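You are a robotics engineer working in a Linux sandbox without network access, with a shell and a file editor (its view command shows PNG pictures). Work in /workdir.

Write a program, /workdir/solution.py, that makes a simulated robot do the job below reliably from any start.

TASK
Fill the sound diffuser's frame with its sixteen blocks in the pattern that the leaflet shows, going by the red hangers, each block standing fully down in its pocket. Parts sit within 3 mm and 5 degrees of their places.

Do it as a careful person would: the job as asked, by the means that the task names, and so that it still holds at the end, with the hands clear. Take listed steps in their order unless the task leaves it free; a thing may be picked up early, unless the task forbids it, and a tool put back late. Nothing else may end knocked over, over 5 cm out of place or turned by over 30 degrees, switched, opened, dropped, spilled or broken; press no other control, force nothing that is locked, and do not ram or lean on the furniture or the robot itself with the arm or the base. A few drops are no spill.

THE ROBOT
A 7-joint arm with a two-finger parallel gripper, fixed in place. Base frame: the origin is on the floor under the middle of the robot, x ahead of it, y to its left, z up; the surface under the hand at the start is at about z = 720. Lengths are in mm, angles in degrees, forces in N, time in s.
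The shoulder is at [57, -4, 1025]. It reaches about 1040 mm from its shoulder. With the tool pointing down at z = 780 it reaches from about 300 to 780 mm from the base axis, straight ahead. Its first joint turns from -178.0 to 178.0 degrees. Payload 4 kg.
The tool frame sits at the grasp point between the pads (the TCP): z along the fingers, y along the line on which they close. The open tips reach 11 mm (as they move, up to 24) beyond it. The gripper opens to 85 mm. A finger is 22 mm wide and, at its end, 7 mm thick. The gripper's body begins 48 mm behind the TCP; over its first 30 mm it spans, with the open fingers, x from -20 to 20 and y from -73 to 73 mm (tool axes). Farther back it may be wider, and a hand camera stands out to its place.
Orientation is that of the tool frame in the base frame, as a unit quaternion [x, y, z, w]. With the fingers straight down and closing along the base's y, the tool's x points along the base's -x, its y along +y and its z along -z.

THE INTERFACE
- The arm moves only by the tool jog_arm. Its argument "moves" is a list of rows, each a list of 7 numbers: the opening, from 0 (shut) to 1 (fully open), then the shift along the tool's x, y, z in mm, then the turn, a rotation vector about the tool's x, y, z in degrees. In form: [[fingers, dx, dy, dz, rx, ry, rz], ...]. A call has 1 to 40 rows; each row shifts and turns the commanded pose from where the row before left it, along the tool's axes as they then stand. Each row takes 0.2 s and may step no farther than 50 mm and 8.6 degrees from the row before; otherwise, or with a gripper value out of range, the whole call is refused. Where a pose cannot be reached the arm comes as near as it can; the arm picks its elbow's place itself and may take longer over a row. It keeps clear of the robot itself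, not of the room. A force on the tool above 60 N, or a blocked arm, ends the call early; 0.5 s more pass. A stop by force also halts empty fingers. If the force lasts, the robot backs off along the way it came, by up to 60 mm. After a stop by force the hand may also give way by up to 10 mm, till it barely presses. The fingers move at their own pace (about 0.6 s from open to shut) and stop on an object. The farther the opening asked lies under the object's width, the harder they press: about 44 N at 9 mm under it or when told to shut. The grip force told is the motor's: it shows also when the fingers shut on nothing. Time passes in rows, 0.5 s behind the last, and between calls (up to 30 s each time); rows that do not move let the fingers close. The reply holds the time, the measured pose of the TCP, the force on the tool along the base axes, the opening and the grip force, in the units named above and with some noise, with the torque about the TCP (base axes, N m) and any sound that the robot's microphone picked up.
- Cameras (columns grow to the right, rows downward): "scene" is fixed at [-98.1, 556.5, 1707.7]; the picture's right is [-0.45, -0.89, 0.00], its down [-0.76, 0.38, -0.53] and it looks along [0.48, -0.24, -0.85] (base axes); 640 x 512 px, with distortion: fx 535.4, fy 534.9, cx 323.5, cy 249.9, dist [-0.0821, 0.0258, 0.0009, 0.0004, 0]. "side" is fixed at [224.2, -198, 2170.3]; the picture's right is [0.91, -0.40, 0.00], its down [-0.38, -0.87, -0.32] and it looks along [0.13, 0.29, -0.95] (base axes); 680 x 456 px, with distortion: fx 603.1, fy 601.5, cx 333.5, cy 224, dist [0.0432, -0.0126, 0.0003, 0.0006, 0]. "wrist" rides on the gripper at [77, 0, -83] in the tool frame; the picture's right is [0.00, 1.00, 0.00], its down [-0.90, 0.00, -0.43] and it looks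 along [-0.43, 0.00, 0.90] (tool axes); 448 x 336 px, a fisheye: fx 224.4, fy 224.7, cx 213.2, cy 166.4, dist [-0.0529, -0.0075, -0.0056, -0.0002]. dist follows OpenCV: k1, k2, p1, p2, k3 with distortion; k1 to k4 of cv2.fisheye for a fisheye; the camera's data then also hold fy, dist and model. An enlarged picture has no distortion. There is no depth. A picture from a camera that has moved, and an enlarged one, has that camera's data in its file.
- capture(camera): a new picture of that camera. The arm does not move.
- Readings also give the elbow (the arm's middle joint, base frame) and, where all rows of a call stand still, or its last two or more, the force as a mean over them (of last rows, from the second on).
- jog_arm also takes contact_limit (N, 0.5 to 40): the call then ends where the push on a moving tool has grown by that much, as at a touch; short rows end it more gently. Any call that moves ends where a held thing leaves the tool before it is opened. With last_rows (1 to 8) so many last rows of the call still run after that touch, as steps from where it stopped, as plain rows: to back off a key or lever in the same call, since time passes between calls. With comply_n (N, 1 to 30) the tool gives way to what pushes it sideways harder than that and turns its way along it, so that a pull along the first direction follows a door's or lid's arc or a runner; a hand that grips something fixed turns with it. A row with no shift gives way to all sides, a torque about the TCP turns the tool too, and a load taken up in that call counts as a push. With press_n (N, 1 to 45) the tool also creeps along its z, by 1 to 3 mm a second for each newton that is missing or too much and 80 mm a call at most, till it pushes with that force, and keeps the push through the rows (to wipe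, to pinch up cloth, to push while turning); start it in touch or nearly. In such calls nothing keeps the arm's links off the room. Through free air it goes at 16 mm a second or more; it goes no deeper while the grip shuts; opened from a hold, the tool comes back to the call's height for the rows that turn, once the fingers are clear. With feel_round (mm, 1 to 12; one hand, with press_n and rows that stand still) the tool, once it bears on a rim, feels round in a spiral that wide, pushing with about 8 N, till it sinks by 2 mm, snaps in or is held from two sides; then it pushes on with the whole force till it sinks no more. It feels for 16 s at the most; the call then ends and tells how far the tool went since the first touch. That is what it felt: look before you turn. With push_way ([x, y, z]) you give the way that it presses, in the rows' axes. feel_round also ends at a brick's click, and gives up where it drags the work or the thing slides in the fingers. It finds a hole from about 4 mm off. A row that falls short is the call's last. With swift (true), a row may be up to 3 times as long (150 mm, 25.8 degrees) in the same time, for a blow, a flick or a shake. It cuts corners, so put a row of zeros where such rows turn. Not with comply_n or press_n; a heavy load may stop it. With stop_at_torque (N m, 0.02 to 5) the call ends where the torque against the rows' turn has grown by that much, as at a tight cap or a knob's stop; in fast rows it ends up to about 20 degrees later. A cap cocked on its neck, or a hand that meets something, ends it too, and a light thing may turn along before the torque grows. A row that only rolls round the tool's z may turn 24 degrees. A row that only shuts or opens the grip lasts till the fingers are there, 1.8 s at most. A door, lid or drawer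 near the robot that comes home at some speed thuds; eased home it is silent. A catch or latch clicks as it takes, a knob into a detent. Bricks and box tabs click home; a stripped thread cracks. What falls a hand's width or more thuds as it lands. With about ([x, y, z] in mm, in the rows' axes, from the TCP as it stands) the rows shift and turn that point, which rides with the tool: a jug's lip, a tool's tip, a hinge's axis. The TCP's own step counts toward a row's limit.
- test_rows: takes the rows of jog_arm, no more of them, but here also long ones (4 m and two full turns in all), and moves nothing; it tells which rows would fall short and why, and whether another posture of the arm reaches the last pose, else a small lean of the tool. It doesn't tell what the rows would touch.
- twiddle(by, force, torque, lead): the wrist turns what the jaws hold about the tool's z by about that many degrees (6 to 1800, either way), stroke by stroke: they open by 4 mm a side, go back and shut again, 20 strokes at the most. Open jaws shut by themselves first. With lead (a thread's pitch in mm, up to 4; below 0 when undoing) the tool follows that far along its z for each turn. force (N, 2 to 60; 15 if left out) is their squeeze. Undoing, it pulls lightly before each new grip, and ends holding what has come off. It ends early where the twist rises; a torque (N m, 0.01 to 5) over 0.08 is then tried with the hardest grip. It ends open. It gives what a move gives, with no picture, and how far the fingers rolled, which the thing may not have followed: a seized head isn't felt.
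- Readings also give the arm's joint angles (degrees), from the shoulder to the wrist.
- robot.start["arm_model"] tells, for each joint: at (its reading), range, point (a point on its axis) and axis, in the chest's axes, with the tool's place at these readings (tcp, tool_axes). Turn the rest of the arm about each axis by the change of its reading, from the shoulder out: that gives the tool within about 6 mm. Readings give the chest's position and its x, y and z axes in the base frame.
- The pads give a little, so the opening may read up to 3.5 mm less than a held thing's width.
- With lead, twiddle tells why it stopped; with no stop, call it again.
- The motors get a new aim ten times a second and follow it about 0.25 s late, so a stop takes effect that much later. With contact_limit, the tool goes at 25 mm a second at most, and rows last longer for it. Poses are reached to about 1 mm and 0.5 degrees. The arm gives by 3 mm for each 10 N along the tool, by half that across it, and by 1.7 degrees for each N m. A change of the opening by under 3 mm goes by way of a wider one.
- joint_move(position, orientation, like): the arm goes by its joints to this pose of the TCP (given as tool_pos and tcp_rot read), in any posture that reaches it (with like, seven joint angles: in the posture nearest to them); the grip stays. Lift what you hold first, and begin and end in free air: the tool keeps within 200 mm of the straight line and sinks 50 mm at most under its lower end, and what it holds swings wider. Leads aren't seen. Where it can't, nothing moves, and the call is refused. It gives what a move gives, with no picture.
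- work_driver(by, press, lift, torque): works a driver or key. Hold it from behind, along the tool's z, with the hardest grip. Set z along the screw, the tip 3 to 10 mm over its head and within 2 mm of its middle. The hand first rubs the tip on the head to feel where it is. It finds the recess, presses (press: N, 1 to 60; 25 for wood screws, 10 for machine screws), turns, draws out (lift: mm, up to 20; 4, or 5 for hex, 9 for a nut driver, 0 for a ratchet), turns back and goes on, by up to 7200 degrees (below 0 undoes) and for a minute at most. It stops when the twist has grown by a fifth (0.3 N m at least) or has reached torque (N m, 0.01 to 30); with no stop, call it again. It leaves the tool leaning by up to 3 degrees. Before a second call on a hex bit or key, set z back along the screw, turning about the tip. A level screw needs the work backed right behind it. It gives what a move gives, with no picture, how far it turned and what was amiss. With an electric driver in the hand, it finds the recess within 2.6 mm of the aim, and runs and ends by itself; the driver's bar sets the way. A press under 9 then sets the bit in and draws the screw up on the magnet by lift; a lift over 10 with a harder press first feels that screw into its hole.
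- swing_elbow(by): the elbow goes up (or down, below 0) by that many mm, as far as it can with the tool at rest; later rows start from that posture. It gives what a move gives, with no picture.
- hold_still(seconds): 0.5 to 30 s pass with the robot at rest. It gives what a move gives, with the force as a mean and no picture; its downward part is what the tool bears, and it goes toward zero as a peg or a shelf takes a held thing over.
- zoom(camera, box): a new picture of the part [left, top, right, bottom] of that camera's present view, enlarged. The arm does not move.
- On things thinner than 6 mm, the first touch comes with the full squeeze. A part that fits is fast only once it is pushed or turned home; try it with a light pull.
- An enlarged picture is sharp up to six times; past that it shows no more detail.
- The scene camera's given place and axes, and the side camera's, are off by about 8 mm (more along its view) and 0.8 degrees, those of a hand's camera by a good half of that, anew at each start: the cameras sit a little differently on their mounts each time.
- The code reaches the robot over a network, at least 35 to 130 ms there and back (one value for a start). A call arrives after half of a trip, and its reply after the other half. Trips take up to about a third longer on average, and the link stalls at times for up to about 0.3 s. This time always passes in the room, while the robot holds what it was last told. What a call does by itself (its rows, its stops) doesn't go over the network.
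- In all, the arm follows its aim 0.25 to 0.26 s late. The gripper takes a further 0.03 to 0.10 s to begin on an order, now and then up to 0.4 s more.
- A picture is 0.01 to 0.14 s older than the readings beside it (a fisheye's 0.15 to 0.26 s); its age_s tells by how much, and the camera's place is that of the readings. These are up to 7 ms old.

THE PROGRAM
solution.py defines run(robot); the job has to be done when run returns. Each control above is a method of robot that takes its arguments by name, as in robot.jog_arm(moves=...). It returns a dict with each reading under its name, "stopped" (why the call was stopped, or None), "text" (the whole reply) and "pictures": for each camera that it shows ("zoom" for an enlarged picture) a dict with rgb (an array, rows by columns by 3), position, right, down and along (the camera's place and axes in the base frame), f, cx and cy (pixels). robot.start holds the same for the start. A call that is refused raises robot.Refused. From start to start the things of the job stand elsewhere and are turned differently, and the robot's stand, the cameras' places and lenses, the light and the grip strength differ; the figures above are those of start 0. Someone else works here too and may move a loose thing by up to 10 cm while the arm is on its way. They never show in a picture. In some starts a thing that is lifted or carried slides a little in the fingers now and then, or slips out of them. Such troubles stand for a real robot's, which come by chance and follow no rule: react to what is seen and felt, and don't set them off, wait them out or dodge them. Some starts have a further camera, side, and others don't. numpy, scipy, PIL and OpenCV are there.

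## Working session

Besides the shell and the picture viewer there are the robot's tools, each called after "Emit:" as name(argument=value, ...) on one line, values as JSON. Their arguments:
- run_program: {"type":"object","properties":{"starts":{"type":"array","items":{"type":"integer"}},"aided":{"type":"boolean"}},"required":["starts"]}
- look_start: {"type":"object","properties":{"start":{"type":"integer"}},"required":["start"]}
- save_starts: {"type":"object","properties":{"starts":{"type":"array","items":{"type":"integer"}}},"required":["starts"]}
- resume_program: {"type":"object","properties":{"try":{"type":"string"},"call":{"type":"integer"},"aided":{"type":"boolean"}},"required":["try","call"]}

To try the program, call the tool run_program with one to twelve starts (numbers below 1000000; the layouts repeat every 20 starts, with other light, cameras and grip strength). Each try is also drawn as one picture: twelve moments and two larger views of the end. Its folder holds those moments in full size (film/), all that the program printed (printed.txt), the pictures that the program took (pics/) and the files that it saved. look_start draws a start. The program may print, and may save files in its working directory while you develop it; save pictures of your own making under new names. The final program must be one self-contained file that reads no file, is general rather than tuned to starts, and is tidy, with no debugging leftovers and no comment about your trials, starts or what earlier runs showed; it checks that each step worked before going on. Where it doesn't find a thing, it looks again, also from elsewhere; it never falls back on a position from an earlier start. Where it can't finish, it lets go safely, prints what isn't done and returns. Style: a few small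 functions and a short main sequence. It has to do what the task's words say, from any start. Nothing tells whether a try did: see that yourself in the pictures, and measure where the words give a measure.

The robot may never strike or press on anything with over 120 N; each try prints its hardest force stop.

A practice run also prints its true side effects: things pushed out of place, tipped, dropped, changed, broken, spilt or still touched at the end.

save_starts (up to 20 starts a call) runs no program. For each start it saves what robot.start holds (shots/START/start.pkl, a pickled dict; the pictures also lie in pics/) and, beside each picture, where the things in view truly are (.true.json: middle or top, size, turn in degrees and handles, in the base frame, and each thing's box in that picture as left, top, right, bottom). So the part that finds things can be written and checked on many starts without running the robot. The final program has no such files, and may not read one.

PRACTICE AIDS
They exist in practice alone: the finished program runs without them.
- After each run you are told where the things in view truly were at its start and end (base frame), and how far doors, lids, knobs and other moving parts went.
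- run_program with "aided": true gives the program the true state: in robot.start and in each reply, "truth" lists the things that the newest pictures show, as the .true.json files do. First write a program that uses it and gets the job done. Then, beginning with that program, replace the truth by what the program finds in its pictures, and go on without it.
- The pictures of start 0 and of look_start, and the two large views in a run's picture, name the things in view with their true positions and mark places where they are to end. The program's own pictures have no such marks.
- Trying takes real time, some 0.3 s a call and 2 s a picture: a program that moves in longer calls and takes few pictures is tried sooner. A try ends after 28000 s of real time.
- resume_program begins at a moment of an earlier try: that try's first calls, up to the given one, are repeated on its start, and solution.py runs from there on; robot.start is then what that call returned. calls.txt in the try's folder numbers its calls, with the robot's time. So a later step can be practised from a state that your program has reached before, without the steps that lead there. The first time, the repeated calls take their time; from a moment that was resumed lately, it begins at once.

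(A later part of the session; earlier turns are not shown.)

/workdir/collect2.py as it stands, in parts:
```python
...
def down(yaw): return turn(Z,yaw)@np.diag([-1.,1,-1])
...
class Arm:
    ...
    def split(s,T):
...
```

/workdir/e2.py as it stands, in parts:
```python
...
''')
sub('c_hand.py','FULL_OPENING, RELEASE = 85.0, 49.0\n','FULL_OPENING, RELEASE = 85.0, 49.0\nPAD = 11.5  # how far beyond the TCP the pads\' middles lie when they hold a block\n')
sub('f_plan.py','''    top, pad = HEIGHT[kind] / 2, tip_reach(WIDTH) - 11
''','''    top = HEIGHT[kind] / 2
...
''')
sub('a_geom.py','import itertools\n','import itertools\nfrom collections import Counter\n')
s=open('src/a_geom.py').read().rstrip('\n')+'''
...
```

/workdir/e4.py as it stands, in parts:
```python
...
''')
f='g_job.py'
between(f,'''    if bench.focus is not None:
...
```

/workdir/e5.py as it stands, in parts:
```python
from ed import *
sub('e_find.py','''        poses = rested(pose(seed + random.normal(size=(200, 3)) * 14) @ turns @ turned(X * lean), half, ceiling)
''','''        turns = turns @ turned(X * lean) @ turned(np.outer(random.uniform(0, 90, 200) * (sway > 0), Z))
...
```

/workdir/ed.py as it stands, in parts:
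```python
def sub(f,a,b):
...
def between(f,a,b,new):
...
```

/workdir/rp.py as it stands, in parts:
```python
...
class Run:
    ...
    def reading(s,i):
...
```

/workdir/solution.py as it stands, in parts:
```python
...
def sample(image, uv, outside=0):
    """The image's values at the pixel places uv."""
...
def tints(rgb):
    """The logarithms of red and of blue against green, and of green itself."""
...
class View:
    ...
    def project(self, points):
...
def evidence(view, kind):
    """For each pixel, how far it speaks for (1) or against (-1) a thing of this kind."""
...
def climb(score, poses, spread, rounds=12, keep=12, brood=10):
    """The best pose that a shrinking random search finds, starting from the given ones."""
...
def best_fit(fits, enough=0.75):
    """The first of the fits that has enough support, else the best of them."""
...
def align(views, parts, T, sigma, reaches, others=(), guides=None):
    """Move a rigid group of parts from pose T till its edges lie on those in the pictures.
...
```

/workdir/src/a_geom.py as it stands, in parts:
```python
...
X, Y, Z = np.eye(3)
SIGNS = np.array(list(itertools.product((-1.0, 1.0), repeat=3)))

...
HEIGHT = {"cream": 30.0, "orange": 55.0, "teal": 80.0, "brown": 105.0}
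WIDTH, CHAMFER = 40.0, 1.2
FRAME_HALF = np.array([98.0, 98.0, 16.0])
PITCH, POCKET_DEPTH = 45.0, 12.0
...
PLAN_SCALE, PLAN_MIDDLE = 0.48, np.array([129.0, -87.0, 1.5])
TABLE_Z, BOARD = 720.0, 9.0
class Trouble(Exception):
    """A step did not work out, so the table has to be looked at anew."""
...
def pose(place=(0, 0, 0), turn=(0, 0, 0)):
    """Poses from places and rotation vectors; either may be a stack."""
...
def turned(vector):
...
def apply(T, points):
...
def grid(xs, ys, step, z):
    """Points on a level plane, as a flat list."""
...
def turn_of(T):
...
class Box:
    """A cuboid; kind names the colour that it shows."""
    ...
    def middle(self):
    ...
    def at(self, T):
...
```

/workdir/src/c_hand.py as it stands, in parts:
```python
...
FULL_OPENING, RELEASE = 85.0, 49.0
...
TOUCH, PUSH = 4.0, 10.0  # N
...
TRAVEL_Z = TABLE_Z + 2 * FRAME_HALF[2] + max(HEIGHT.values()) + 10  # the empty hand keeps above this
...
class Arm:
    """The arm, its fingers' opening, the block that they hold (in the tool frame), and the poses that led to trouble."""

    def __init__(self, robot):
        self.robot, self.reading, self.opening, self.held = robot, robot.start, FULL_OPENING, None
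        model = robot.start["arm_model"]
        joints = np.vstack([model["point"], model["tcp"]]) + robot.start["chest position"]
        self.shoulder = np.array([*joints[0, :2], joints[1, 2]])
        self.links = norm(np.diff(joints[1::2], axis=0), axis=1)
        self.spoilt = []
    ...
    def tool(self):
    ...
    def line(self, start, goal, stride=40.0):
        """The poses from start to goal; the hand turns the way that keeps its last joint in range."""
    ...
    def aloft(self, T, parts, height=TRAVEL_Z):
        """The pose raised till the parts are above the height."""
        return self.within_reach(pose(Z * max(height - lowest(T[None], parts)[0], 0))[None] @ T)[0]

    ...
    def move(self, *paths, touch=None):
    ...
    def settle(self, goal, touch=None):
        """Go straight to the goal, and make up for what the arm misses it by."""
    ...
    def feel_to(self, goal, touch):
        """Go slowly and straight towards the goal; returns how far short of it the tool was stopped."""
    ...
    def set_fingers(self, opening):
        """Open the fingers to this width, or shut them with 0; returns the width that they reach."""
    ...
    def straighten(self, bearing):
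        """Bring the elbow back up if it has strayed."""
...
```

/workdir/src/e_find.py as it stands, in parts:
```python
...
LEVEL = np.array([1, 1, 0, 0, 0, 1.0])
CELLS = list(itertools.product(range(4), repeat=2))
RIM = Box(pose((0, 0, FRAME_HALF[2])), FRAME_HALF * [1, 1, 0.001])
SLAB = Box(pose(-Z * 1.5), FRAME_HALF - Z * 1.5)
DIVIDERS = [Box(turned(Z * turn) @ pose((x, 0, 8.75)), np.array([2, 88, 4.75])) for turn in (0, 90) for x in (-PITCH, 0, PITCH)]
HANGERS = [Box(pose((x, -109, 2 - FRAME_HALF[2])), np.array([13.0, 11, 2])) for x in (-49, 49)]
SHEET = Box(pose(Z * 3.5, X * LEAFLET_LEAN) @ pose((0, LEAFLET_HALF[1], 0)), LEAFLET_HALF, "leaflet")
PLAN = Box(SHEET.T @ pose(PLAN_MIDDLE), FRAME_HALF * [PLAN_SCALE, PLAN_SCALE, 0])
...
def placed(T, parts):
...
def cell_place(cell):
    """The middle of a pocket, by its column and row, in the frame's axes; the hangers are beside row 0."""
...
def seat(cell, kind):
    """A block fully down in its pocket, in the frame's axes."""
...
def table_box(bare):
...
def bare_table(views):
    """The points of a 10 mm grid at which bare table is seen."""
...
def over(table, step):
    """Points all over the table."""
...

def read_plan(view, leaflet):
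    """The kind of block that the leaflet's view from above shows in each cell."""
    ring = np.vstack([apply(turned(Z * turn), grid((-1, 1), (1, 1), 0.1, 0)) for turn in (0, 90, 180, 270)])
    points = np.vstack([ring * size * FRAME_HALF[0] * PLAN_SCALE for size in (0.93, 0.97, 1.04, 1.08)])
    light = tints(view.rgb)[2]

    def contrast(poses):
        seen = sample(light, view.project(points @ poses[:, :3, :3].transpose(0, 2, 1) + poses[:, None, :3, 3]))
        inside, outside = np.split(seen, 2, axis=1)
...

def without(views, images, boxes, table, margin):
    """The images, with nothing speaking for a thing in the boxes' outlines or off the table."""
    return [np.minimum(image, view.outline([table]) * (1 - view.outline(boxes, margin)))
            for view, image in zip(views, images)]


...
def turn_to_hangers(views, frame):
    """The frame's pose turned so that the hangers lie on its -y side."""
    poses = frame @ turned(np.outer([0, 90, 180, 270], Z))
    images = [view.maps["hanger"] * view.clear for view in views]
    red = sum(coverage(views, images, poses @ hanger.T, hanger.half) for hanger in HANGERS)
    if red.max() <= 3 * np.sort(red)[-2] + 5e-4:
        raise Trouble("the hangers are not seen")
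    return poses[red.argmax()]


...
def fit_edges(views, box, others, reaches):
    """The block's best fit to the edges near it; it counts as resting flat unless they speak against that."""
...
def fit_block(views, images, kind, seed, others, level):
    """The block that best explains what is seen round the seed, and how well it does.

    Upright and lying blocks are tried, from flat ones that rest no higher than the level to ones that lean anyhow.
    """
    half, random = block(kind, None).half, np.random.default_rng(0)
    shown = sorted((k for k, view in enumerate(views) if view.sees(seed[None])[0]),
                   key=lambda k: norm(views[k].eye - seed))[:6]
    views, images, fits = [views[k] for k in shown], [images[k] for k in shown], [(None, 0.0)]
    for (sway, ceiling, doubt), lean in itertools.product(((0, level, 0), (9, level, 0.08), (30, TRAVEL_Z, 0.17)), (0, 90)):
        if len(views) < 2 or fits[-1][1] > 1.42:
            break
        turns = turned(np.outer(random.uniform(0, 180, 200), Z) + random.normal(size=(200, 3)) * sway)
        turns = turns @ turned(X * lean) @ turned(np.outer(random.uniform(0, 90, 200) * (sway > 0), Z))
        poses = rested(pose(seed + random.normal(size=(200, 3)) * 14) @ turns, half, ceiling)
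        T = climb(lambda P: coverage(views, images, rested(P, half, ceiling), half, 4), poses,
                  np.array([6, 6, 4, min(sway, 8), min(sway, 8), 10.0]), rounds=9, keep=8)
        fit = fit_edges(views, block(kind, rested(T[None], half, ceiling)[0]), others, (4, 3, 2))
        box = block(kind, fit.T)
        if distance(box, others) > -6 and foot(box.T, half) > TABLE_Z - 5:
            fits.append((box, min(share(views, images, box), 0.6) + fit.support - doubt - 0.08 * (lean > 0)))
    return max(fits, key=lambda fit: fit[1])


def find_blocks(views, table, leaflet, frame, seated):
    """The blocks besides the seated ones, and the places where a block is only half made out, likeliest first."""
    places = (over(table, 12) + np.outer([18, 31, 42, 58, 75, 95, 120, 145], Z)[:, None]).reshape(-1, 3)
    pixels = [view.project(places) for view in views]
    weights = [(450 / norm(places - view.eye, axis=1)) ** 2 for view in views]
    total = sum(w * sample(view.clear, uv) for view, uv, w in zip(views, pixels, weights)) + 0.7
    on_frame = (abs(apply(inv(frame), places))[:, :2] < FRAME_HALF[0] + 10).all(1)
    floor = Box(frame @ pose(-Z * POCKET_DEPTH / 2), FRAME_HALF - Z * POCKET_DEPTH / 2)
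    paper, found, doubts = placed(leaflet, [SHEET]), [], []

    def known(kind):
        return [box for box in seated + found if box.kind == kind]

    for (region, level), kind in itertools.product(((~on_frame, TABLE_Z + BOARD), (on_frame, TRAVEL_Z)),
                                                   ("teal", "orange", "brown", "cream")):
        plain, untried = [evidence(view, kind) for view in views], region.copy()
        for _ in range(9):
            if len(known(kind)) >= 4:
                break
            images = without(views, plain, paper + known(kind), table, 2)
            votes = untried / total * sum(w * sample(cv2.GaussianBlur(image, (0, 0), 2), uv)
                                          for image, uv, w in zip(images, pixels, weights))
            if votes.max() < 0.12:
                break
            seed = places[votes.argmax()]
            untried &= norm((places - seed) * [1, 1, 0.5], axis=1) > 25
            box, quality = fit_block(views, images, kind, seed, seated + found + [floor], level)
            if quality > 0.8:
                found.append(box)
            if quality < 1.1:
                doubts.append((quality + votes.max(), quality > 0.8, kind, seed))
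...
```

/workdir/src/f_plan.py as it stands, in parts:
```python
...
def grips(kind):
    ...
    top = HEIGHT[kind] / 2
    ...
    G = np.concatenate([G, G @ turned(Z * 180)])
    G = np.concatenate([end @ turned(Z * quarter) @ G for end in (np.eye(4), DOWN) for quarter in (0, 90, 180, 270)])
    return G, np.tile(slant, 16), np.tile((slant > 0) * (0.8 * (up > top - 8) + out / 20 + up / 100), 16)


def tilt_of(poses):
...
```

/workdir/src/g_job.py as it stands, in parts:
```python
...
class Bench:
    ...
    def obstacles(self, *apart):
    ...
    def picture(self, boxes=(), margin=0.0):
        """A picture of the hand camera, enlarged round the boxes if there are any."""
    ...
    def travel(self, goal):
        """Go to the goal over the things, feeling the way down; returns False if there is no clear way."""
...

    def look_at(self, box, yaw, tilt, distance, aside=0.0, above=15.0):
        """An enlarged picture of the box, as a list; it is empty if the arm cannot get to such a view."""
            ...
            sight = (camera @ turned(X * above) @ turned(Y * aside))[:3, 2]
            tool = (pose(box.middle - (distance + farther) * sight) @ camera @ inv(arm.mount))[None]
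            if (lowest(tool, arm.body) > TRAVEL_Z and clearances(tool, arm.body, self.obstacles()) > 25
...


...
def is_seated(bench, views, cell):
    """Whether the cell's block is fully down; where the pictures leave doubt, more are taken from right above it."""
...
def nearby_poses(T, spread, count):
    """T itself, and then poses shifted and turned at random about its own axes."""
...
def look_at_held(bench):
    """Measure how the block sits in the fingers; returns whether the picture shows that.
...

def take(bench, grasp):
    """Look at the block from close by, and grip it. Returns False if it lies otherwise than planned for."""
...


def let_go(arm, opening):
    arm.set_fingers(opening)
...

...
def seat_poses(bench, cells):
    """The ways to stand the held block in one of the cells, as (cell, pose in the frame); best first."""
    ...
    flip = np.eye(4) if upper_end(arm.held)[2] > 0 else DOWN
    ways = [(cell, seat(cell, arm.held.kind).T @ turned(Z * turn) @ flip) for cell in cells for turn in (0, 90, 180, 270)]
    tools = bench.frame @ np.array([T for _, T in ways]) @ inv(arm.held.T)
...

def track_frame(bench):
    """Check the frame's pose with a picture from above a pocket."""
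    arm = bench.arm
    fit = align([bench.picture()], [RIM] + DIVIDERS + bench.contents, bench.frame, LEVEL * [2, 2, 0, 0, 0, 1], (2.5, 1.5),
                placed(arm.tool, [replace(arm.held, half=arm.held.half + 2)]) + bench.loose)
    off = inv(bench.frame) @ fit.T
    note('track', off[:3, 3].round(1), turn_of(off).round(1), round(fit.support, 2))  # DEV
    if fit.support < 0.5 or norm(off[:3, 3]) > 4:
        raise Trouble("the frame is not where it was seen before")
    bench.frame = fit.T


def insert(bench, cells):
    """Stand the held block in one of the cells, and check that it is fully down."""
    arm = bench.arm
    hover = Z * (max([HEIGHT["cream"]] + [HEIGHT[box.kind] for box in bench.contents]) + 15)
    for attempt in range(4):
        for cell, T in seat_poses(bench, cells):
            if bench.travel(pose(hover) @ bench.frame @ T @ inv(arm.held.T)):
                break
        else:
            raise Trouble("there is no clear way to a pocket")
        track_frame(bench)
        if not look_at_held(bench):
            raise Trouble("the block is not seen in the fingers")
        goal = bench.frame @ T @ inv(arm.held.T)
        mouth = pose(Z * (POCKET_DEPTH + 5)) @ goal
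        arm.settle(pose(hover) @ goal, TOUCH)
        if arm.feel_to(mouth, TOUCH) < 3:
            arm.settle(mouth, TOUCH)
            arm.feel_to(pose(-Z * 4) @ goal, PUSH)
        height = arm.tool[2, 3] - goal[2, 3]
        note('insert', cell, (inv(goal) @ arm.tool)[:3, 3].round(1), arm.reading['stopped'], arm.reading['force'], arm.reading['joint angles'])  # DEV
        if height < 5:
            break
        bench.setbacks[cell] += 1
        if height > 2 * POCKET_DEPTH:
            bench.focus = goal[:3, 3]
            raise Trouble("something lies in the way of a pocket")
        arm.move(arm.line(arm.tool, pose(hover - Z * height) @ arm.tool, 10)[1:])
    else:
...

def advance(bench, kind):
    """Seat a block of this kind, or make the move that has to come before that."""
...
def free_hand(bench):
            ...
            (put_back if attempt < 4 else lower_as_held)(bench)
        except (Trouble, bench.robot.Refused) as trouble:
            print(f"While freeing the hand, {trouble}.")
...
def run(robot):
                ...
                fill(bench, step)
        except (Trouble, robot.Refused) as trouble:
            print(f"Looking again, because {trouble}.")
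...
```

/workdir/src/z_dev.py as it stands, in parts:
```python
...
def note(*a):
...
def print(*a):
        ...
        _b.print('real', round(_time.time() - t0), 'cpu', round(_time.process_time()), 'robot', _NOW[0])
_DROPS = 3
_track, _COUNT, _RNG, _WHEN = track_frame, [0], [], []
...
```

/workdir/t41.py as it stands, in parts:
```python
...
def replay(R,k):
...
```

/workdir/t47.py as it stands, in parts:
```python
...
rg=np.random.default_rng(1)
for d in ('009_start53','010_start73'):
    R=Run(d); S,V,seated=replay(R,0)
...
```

```bash
cd /workdir; cp -r src src_v4; cat > e6.py <<'EOF'
from ed import *
# c_hand
sub('c_hand.py','''    """The arm, its fingers' opening, the block that they hold (in the tool frame), and the poses that led to trouble."""''',
 '''    """The arm, its fingers' opening, the block in them (in the tool frame), and the poses that led to trouble."""''')
sub('c_hand.py','"""The pose raised till the parts are above the height."""','"""The pose raised till the parts are above the height, and drawn in if that is out of reach."""')
# e_find
sub('e_find.py','''DIVIDERS = [Box(turned(Z * turn) @ pose((x, 0, 8.75)), np.array([2, 88, 4.75])) for turn in (0, 90) for x in (-PITCH, 0, PITCH)]''',
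'''DIVIDERS = [Box(turned(Z * turn) @ pose((x, 0, 8.75)), np.array([2, 88, 4.75]))
            for turn in (0, 90) for x in (-PITCH, 0, PITCH)]''')
between('e_find.py','def read_plan(view, leaflet):','def without(','''def find_plan(view, leaflet):
    """The pose of the leaflet's view from above, up to quarter turns, and how far its rim stands out from the paper."""
    ring = np.vstack([apply(turned(Z * turn), grid((-1, 1), (1, 1), 0.1, 0)) for turn in QUARTERS])
    points = np.vstack([ring * size * FRAME_HALF[0] * PLAN_SCALE for size in (0.93, 0.97, 1.04, 1.08)])
    light = tints(view.rgb)[2]

    def contrast(poses):
        seen = sample(light, view.project(points @ poses[:, :3, :3].transpose(0, 2, 1) + poses[:, None, :3, 3]))
        inside, outside = np.split(seen, 2, axis=1)
        return np.mean(np.minimum(outside - inside, 0.6), axis=1)

    poses = leaflet @ PLAN.T @ pose(grid((-30, 30), (-30, 30), 3, 0))
    T = climb(contrast, poses, np.array([3, 3, 3, 1.5, 1.5, 1.5]), rounds=20)
    return T, contrast(T[None])[0]


def printed_colour(view, T, middle, half):
    """The colour in which the plan with pose T shows a square of the frame."""
    patch = (middle * [1, 1, 0] + grid((-half, half), (-half, half), 2, 0)) * PLAN_SCALE
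    return np.median(sample(view.rgb, view.project(apply(T, patch))), axis=0)


def read_plan(view, leaflet):
    """The kind of block that the leaflet's view from above shows in each cell, going by the hangers in it."""
    T, contrast = find_plan(view, leaflet)
    poses = [T @ turned(Z * turn) for turn in QUARTERS]
    redness = [min(tints(printed_colour(view, P, hanger.middle, 5))[0] for hanger in HANGERS) for P in poses]
    T, margins = poses[np.argmax(redness)], [contrast - 0.25, max(redness) - sorted(redness)[-2]]
    red, blue, light = tints(np.array([printed_colour(view, T, cell_place(cell), 10) for cell in CELLS]))
    plan, left = {}, list(range(len(CELLS)))
    for kind, trait in (("teal", -red), ("cream", light), ("orange", red + light)):
        left.sort(key=lambda k: -trait[k])
        margins.append(trait[left[3]] - trait[left[4]])
        plan.update({CELLS[k]: kind for k in left[:4]})
        left = left[4:]
    if min(margins) < 0.15:
        raise Trouble("the leaflet's plan is not legible")
    return {**plan, **{CELLS[k]: "brown" for k in left}}


''')
sub('e_find.py','red, blue, light = tints(np.array([printed','red, _, light = tints(np.array([printed')
sub('e_find.py','turned(np.outer([0, 90, 180, 270], Z))','turned(np.outer(QUARTERS, Z))')
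sub('a_geom.py','''SIGNS = np''','''QUARTERS = (0, 90, 180, 270)
SIGNS = np''')
sub('e_find.py','''    for (sway, ceiling, doubt), lean in itertools.product(((0, level, 0), (9, level, 0.08), (30, TRAVEL_Z, 0.17)), (0, 90)):
''','''    rests = (0, level, 0), (9, level, 0.08), (30, TRAVEL_Z, 0.17)
    for (sway, ceiling, doubt), lean in itertools.product(rests, (0, 90)):
''')
between('e_find.py','def find_blocks(',None,'''class Ballot:
    """Places all over and above the table, for which the pictures vote; nearer pictures count for more."""

    def __init__(self, views, table):
        self.places = (over(table, 12) + np.outer([18, 31, 42, 58, 75, 95, 120, 145], Z)[:, None]).reshape(-1, 3)
        self.pixels = [view.project(self.places) for view in views]
        self.weights = [(450 / norm(self.places - view.eye, axis=1)) ** 2 for view in views]
        self.turnout = self.count([view.clear for view in views]) + 0.7

    def count(self, images):
        return sum(weight * sample(image, uv) for image, uv, weight in zip(images, self.pixels, self.weights))

    def votes(self, images):
        return self.count([cv2.GaussianBlur(image, (0, 0), 2) for image in images]) / self.turnout


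def find_blocks(views, table, leaflet, frame, seated):
    """The blocks besides the seated ones, and the places where a block is only half made out, likeliest first."""
    ballot, paper, found, doubts = Ballot(views, table), placed(leaflet, [SHEET]), [], []
    on_frame = (abs(apply(inv(frame), ballot.places))[:, :2] < FRAME_HALF[0] + 10).all(1)
    floor = Box(frame @ pose(-Z * POCKET_DEPTH / 2), FRAME_HALF - Z * POCKET_DEPTH / 2)

    def known(kind):
        return [box for box in seated + found if box.kind == kind]

    for (region, level), kind in itertools.product(((~on_frame, TABLE_Z + BOARD), (on_frame, TRAVEL_Z)),
                                                   ("teal", "orange", "brown", "cream")):
        plain, untried = [evidence(view, kind) for view in views], region.copy()
        for _ in range(9):
            images = without(views, plain, paper + known(kind), table, 2)
            votes = untried * ballot.votes(images)
            if len(known(kind)) >= 4 or votes.max() < 0.12:
                break
            seed = ballot.places[votes.argmax()]
            untried &= norm((ballot.places - seed) * [1, 1, 0.5], axis=1) > 25
            box, quality = fit_block(views, images, kind, seed, seated + found + [floor], level)
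            if quality > 0.8:
                found.append(box)
            if quality < 1.1:
                doubts.append((quality + votes.max(), quality > 0.8, kind, seed))
            note(kind, seed.round(), votes.max().round(2), box and box.middle.round(), np.round(quality, 2))  # DEV
    for box in found:
        box.T = fit_edges(views, box, [other for other in seated + found if other is not box], (3, 2, 2)).T
    doubts.sort(key=lambda doubt: -doubt[0])
    return found, [seed for _, accepted, kind, seed in doubts if accepted or len(known(kind)) < 4]
''')
sub('e_find.py','''        for _ in range(9):
            images = without(views, plain, paper + known(kind), table, 2)
            votes = untried * ballot.votes(images)
            if len(known(kind)) >= 4 or votes.max() < 0.12:
                break
''','''        for _ in range(9):
            if len(known(kind)) >= 4:
                break
            images = without(views, plain, paper + known(kind), table, 2)
            votes = untried * ballot.votes(images)
            if votes.max() < 0.12:
                break
''')
sub('f_plan.py','for quarter in (0, 90, 180, 270)])','for quarter in QUARTERS])')
# g_job
between('g_job.py','def take(bench, grasp):','def let_go(','''def look_again(bench, box):
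    """The block's pose as a picture from close by shows it."""
    view, others = bench.picture([box], 14), bench.obstacles(box)
    guesses = nearby_poses(box.T, [2.5, 2.5, 2.5, 5, 5, 5], 10)
    fit = best_fit(fit_edges([view], box.at(T), others, (4, 2.5, 1.5)) for T in guesses)
    note('take', box.kind, box.middle.round(), (inv(box.T) @ fit.T)[:3, 3].round(1), turn_of(inv(box.T) @ fit.T).round(1), round(fit.support, 2))  # DEV
    if fit.support < 0.5:
        raise Trouble(f"a {box.kind} block is not where it was seen before")
    return fit.T


def grip(arm, grasp, tool):
    """Feel the way in to the tool pose, shut the fingers, and check that they hold the block by its sides."""
    before = tool @ pose(-Z * 45)
    arm.move(arm.line(arm.tool, before), arm.line(before, tool), touch=TOUCH)
    arm.settle(tool, TOUCH)
    miss = (inv(arm.tool) @ tool)[:3, 3] * [1, 0, 1]
    width = arm.set_fingers(0)
    note('grip', width, 'tilt', tilt_of(tool[None]).round(), grasp.opening, miss.round(1), arm.reading['force'], arm.reading['joint angles'])  # DEV
    if not WIDTH - 5 < width < WIDTH + 4:
        arm.set_fingers(min(max(grasp.opening, width + 10), FULL_OPENING))
        raise Trouble("the fingers did not close on the block's sides")
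    arm.held = grasp.held.at(pose(miss) @ grasp.held.T)


def take(bench, grasp):
    """Look at the block from close by, and grip it. Returns False if it lies otherwise than planned for."""
    arm, box = bench.arm, grasp.box
    arm.opening, bench.focus = grasp.opening, box.middle
    arm.straighten(bench.bearing)
    if not bench.travel(grasp.standoff):
        raise Trouble("there is no clear way to the block")
    planned, box.T = box.T, look_again(bench, box)
    off = inv(planned) @ box.T
    if norm(off[:3, 3]) > 4 or norm(turn_of(off)) > 6:
        return False
    grip(arm, grasp, box.T @ inv(planned) @ grasp.tool)
    bench.loose.remove(box)
    bench.focus = None
    return True


''')
sub('g_job.py','for cell in cells for turn in (0, 90, 180, 270)]','for cell in cells for turn in QUARTERS]')
between('g_job.py','def track_frame(bench):','def advance(','''def track_frame(bench):
    """Check the frame's pose with a picture from above a pocket."""
    arm = bench.arm
    parts, sigma = [RIM] + DIVIDERS + bench.contents, LEVEL * [2, 2, 0, 0, 0, 1]
    others = placed(arm.tool, [replace(arm.held, half=arm.held.half + 2)]) + bench.loose
    fit = align([bench.picture()], parts, bench.frame, sigma, (2.5, 1.5), others)
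    off = inv(bench.frame) @ fit.T
    note('track', off[:3, 3].round(1), turn_of(off).round(1), round(fit.support, 2))  # DEV
    if fit.support < 0.5 or norm(off[:3, 3]) > 4:
        raise Trouble("the frame is not where it was seen before")
    bench.frame = fit.T


def aim(bench, cells, hover):
    """Bring the held block over one of the cells; returns that cell, and the tool pose that seats the block in it."""
    arm = bench.arm
    for cell, T in seat_poses(bench, cells):
        if bench.travel(pose(Z * hover) @ bench.frame @ T @ inv(arm.held.T)):
            track_frame(bench)
            if not look_at_held(bench):
                raise Trouble("the block is not seen in the fingers")
            goal = bench.frame @ T @ inv(arm.held.T)
            arm.settle(pose(Z * hover) @ goal, TOUCH)
            return cell, goal
    raise Trouble("there is no clear way to a pocket")


def lower_into_pocket(arm, goal):
    """Feel the way down to the pocket's mouth, then push gently; returns how far above the goal the tool stops."""
    mouth = pose(Z * (POCKET_DEPTH + 5)) @ goal
    if arm.feel_to(mouth, TOUCH) < 3:
        arm.settle(mouth, TOUCH)
        arm.feel_to(pose(-Z * 4) @ goal, PUSH)
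    note('insert', (inv(goal) @ arm.tool)[:3, 3].round(1), arm.reading['stopped'], arm.reading['force'], arm.reading['joint angles'])  # DEV
    return arm.tool[2, 3] - goal[2, 3]


def insert(bench, cells):
    """Stand the held block in one of the cells, and check that it is fully down."""
    arm, hover = bench.arm, max([HEIGHT["cream"]] + [HEIGHT[box.kind] for box in bench.contents]) + 15
    for _ in range(4):
        cell, goal = aim(bench, cells, hover)
        height = lower_into_pocket(arm, goal)
        if height < 5:
            break
        bench.setbacks[cell] += 1
        if height > 2 * POCKET_DEPTH:
            bench.focus = goal[:3, 3]
            raise Trouble("something lies in the way of a pocket")
        arm.move(arm.line(arm.tool, pose(Z * (hover - height)) @ arm.tool, 10)[1:])
    else:
        raise Trouble("the block does not go into its pocket")
    bench.seated.add(cell)
    let_go(arm, RELEASE)
    if not is_seated(bench, [bench.picture([bench.seat(cell)], 10)], cell):
        raise Trouble("the block is not seen fully down in its pocket")


''')
sub('g_job.py','except (Trouble, bench.robot.Refused) as trouble:','except (Trouble, ValueError, bench.robot.Refused) as trouble:')
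sub('g_job.py','except (Trouble, robot.Refused) as trouble:','except (Trouble, ValueError, robot.Refused) as trouble:')
sub('z_dev.py','_DROPS = 3','_DROPS = 0')
EOF
python e6.py && python build.py final && awk 'length>120{print FILENAME": "FNR": "length}' solution.py
cat > lint.py <<'EOF'
import ast,sys,builtins
src=open('solution.py').read(); t=ast.parse(src)
loads={n.id for n in ast.walk(t) if isinstance(n,ast.Name) and isinstance(n.ctx,ast.Load)}|{n.attr for n in ast.walk(t) if isinstance(n,ast.Attribute) and isinstance(n.ctx,ast.Load)}
top=set(dir(builtins))
for n in t.body:
    if isinstance(n,(ast.FunctionDef,ast.ClassDef)): top.add(n.name)
    elif isinstance(n,(ast.Import,ast.ImportFrom)): top|={a.asname or a.name for a in n.names}
    elif isinstance(n,ast.Assign): top|={m.id for x in n.targets for m in ast.walk(x) if isinstance(m,ast.Name)}
print('unused top',[x for x in top-set(dir(builtins)) if x not in loads])
fs=[f for n in t.body for f in ([n] if isinstance(n,ast.FunctionDef) else [m for m in n.body if isinstance(m,ast.FunctionDef)] if isinstance(n,ast.ClassDef) else [])]
for f in fs:
    st={n.id for n in ast.walk(f) if isinstance(n,ast.Name) and isinstance(n.ctx,ast.Store)}|{a.arg for n in ast.walk(f) if isinstance(n,ast.arguments) for a in n.args+n.kwonlyargs+[x for x in(n.vararg,n.kwarg) if x]}|{n.name for n in ast.walk(f) if isinstance(n,(ast.FunctionDef,ast.ExceptHandler)) and n is not f}
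    ld={n.id for n in ast.walk(f) if isinstance(n,ast.Name) and isinstance(n.ctx,ast.Load)}
    if st-ld-{'_','self',None}: print(f.name,'unused',st-ld-{'_','self',None})
    if ld-st-top: print(f.name,'UNDEFINED',ld-st-top)
    if f.name not in loads and not f.name.startswith('__') and f.name!='run': print('unused function',f.name)
    if (st&top)-{None}: print(f.name,'shadows',st&top)
    if f.end_lineno-f.lineno>24: print(f.name,f.end_lineno-f.lineno+1,'lines')
print(len(fs),'functions')
EOF
python lint.py
```

```text
1548 lines
unused top ['run']
match_edges 36 lines
find_blocks 30 lines
look_at shadows {'distance'}
144 functions
```

```bash
cd /workdir; sed -i 's/def look_at(self, box, yaw, tilt, distance, aside=0.0, above=15.0)/def look_at(self, box, yaw, tilt, far, aside=0.0, above=15.0)/; s/(distance + farther) \* sight/(far + farther) * sight/' src/g_job.py; python build.py final; python lint.py; python build.py; (timeout 500 python - <<'EOF'
from t41 import *
import rp
R=Run('010_start73'); S,V,seated=replay(R,0)
found,doubts=rp.find_blocks(V,table_box(bare_table([v for v in V if v.model])),S['leaflet'],S['frame'],seated)
print(len(found),doubts)
for v in V[-2:]:
    p=rp.read_plan(v,S['leaflet']); print(p==S['plan'])
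EOF
); df -h /workdir | tail -1
```

```text
1548 lines
unused top ['run']
match_edges 36 lines
find_blocks 30 lines
144 functions
1620 lines
teal [496. 246. 778.] 0.97 [497. 247. 769.] 1.4
teal [ 532. -174.  795.] 0.96 [ 540. -178.  760.] 1.44
teal [ 604. -186.  795.] 0.96 [ 610. -194.  760.] 1.37
teal [556. 330. 778.] 0.93 [556. 337. 769.] 1.43
orange [ 520. -378.  751.] 0.98 [ 529. -381.  756.] 1.43
orange [388. 330. 751.] 0.91 [389. 327. 750.] 1.26
orange [508. 390. 762.] 0.89 [520. 397. 756.] 1.41
orange [ 316. -318.  738.] 0.69 [ 329. -311.  748.] 1.33
brown [ 592. -342.  815.] 0.89 [ 597. -350.  782.] 1.35
brown [640. 294. 738.] 0.84 [678. 300. 749.] 0.89
brown [ 592. -414.  840.] 0.83 [ 597. -426.  782.] 1.37
brown [544. 498. 778.] 0.83 [545. 511. 772.] 1.36
cream [484. 150. 751.] 0.95 [492. 144. 735.] 1.38
cream [ 448. -294.  762.] 0.89 [ 453. -299.  742.] 1.31
cream [ 352. -222.  751.] 0.88 [ 352. -233.  735.] 1.39
cream [364. 390. 762.] 0.84 [365. 399. 735.] 1.36
16 [array([640., 294., 738.])]
True
True
/dev/vda        252G  4.1G   78G   6% /
```

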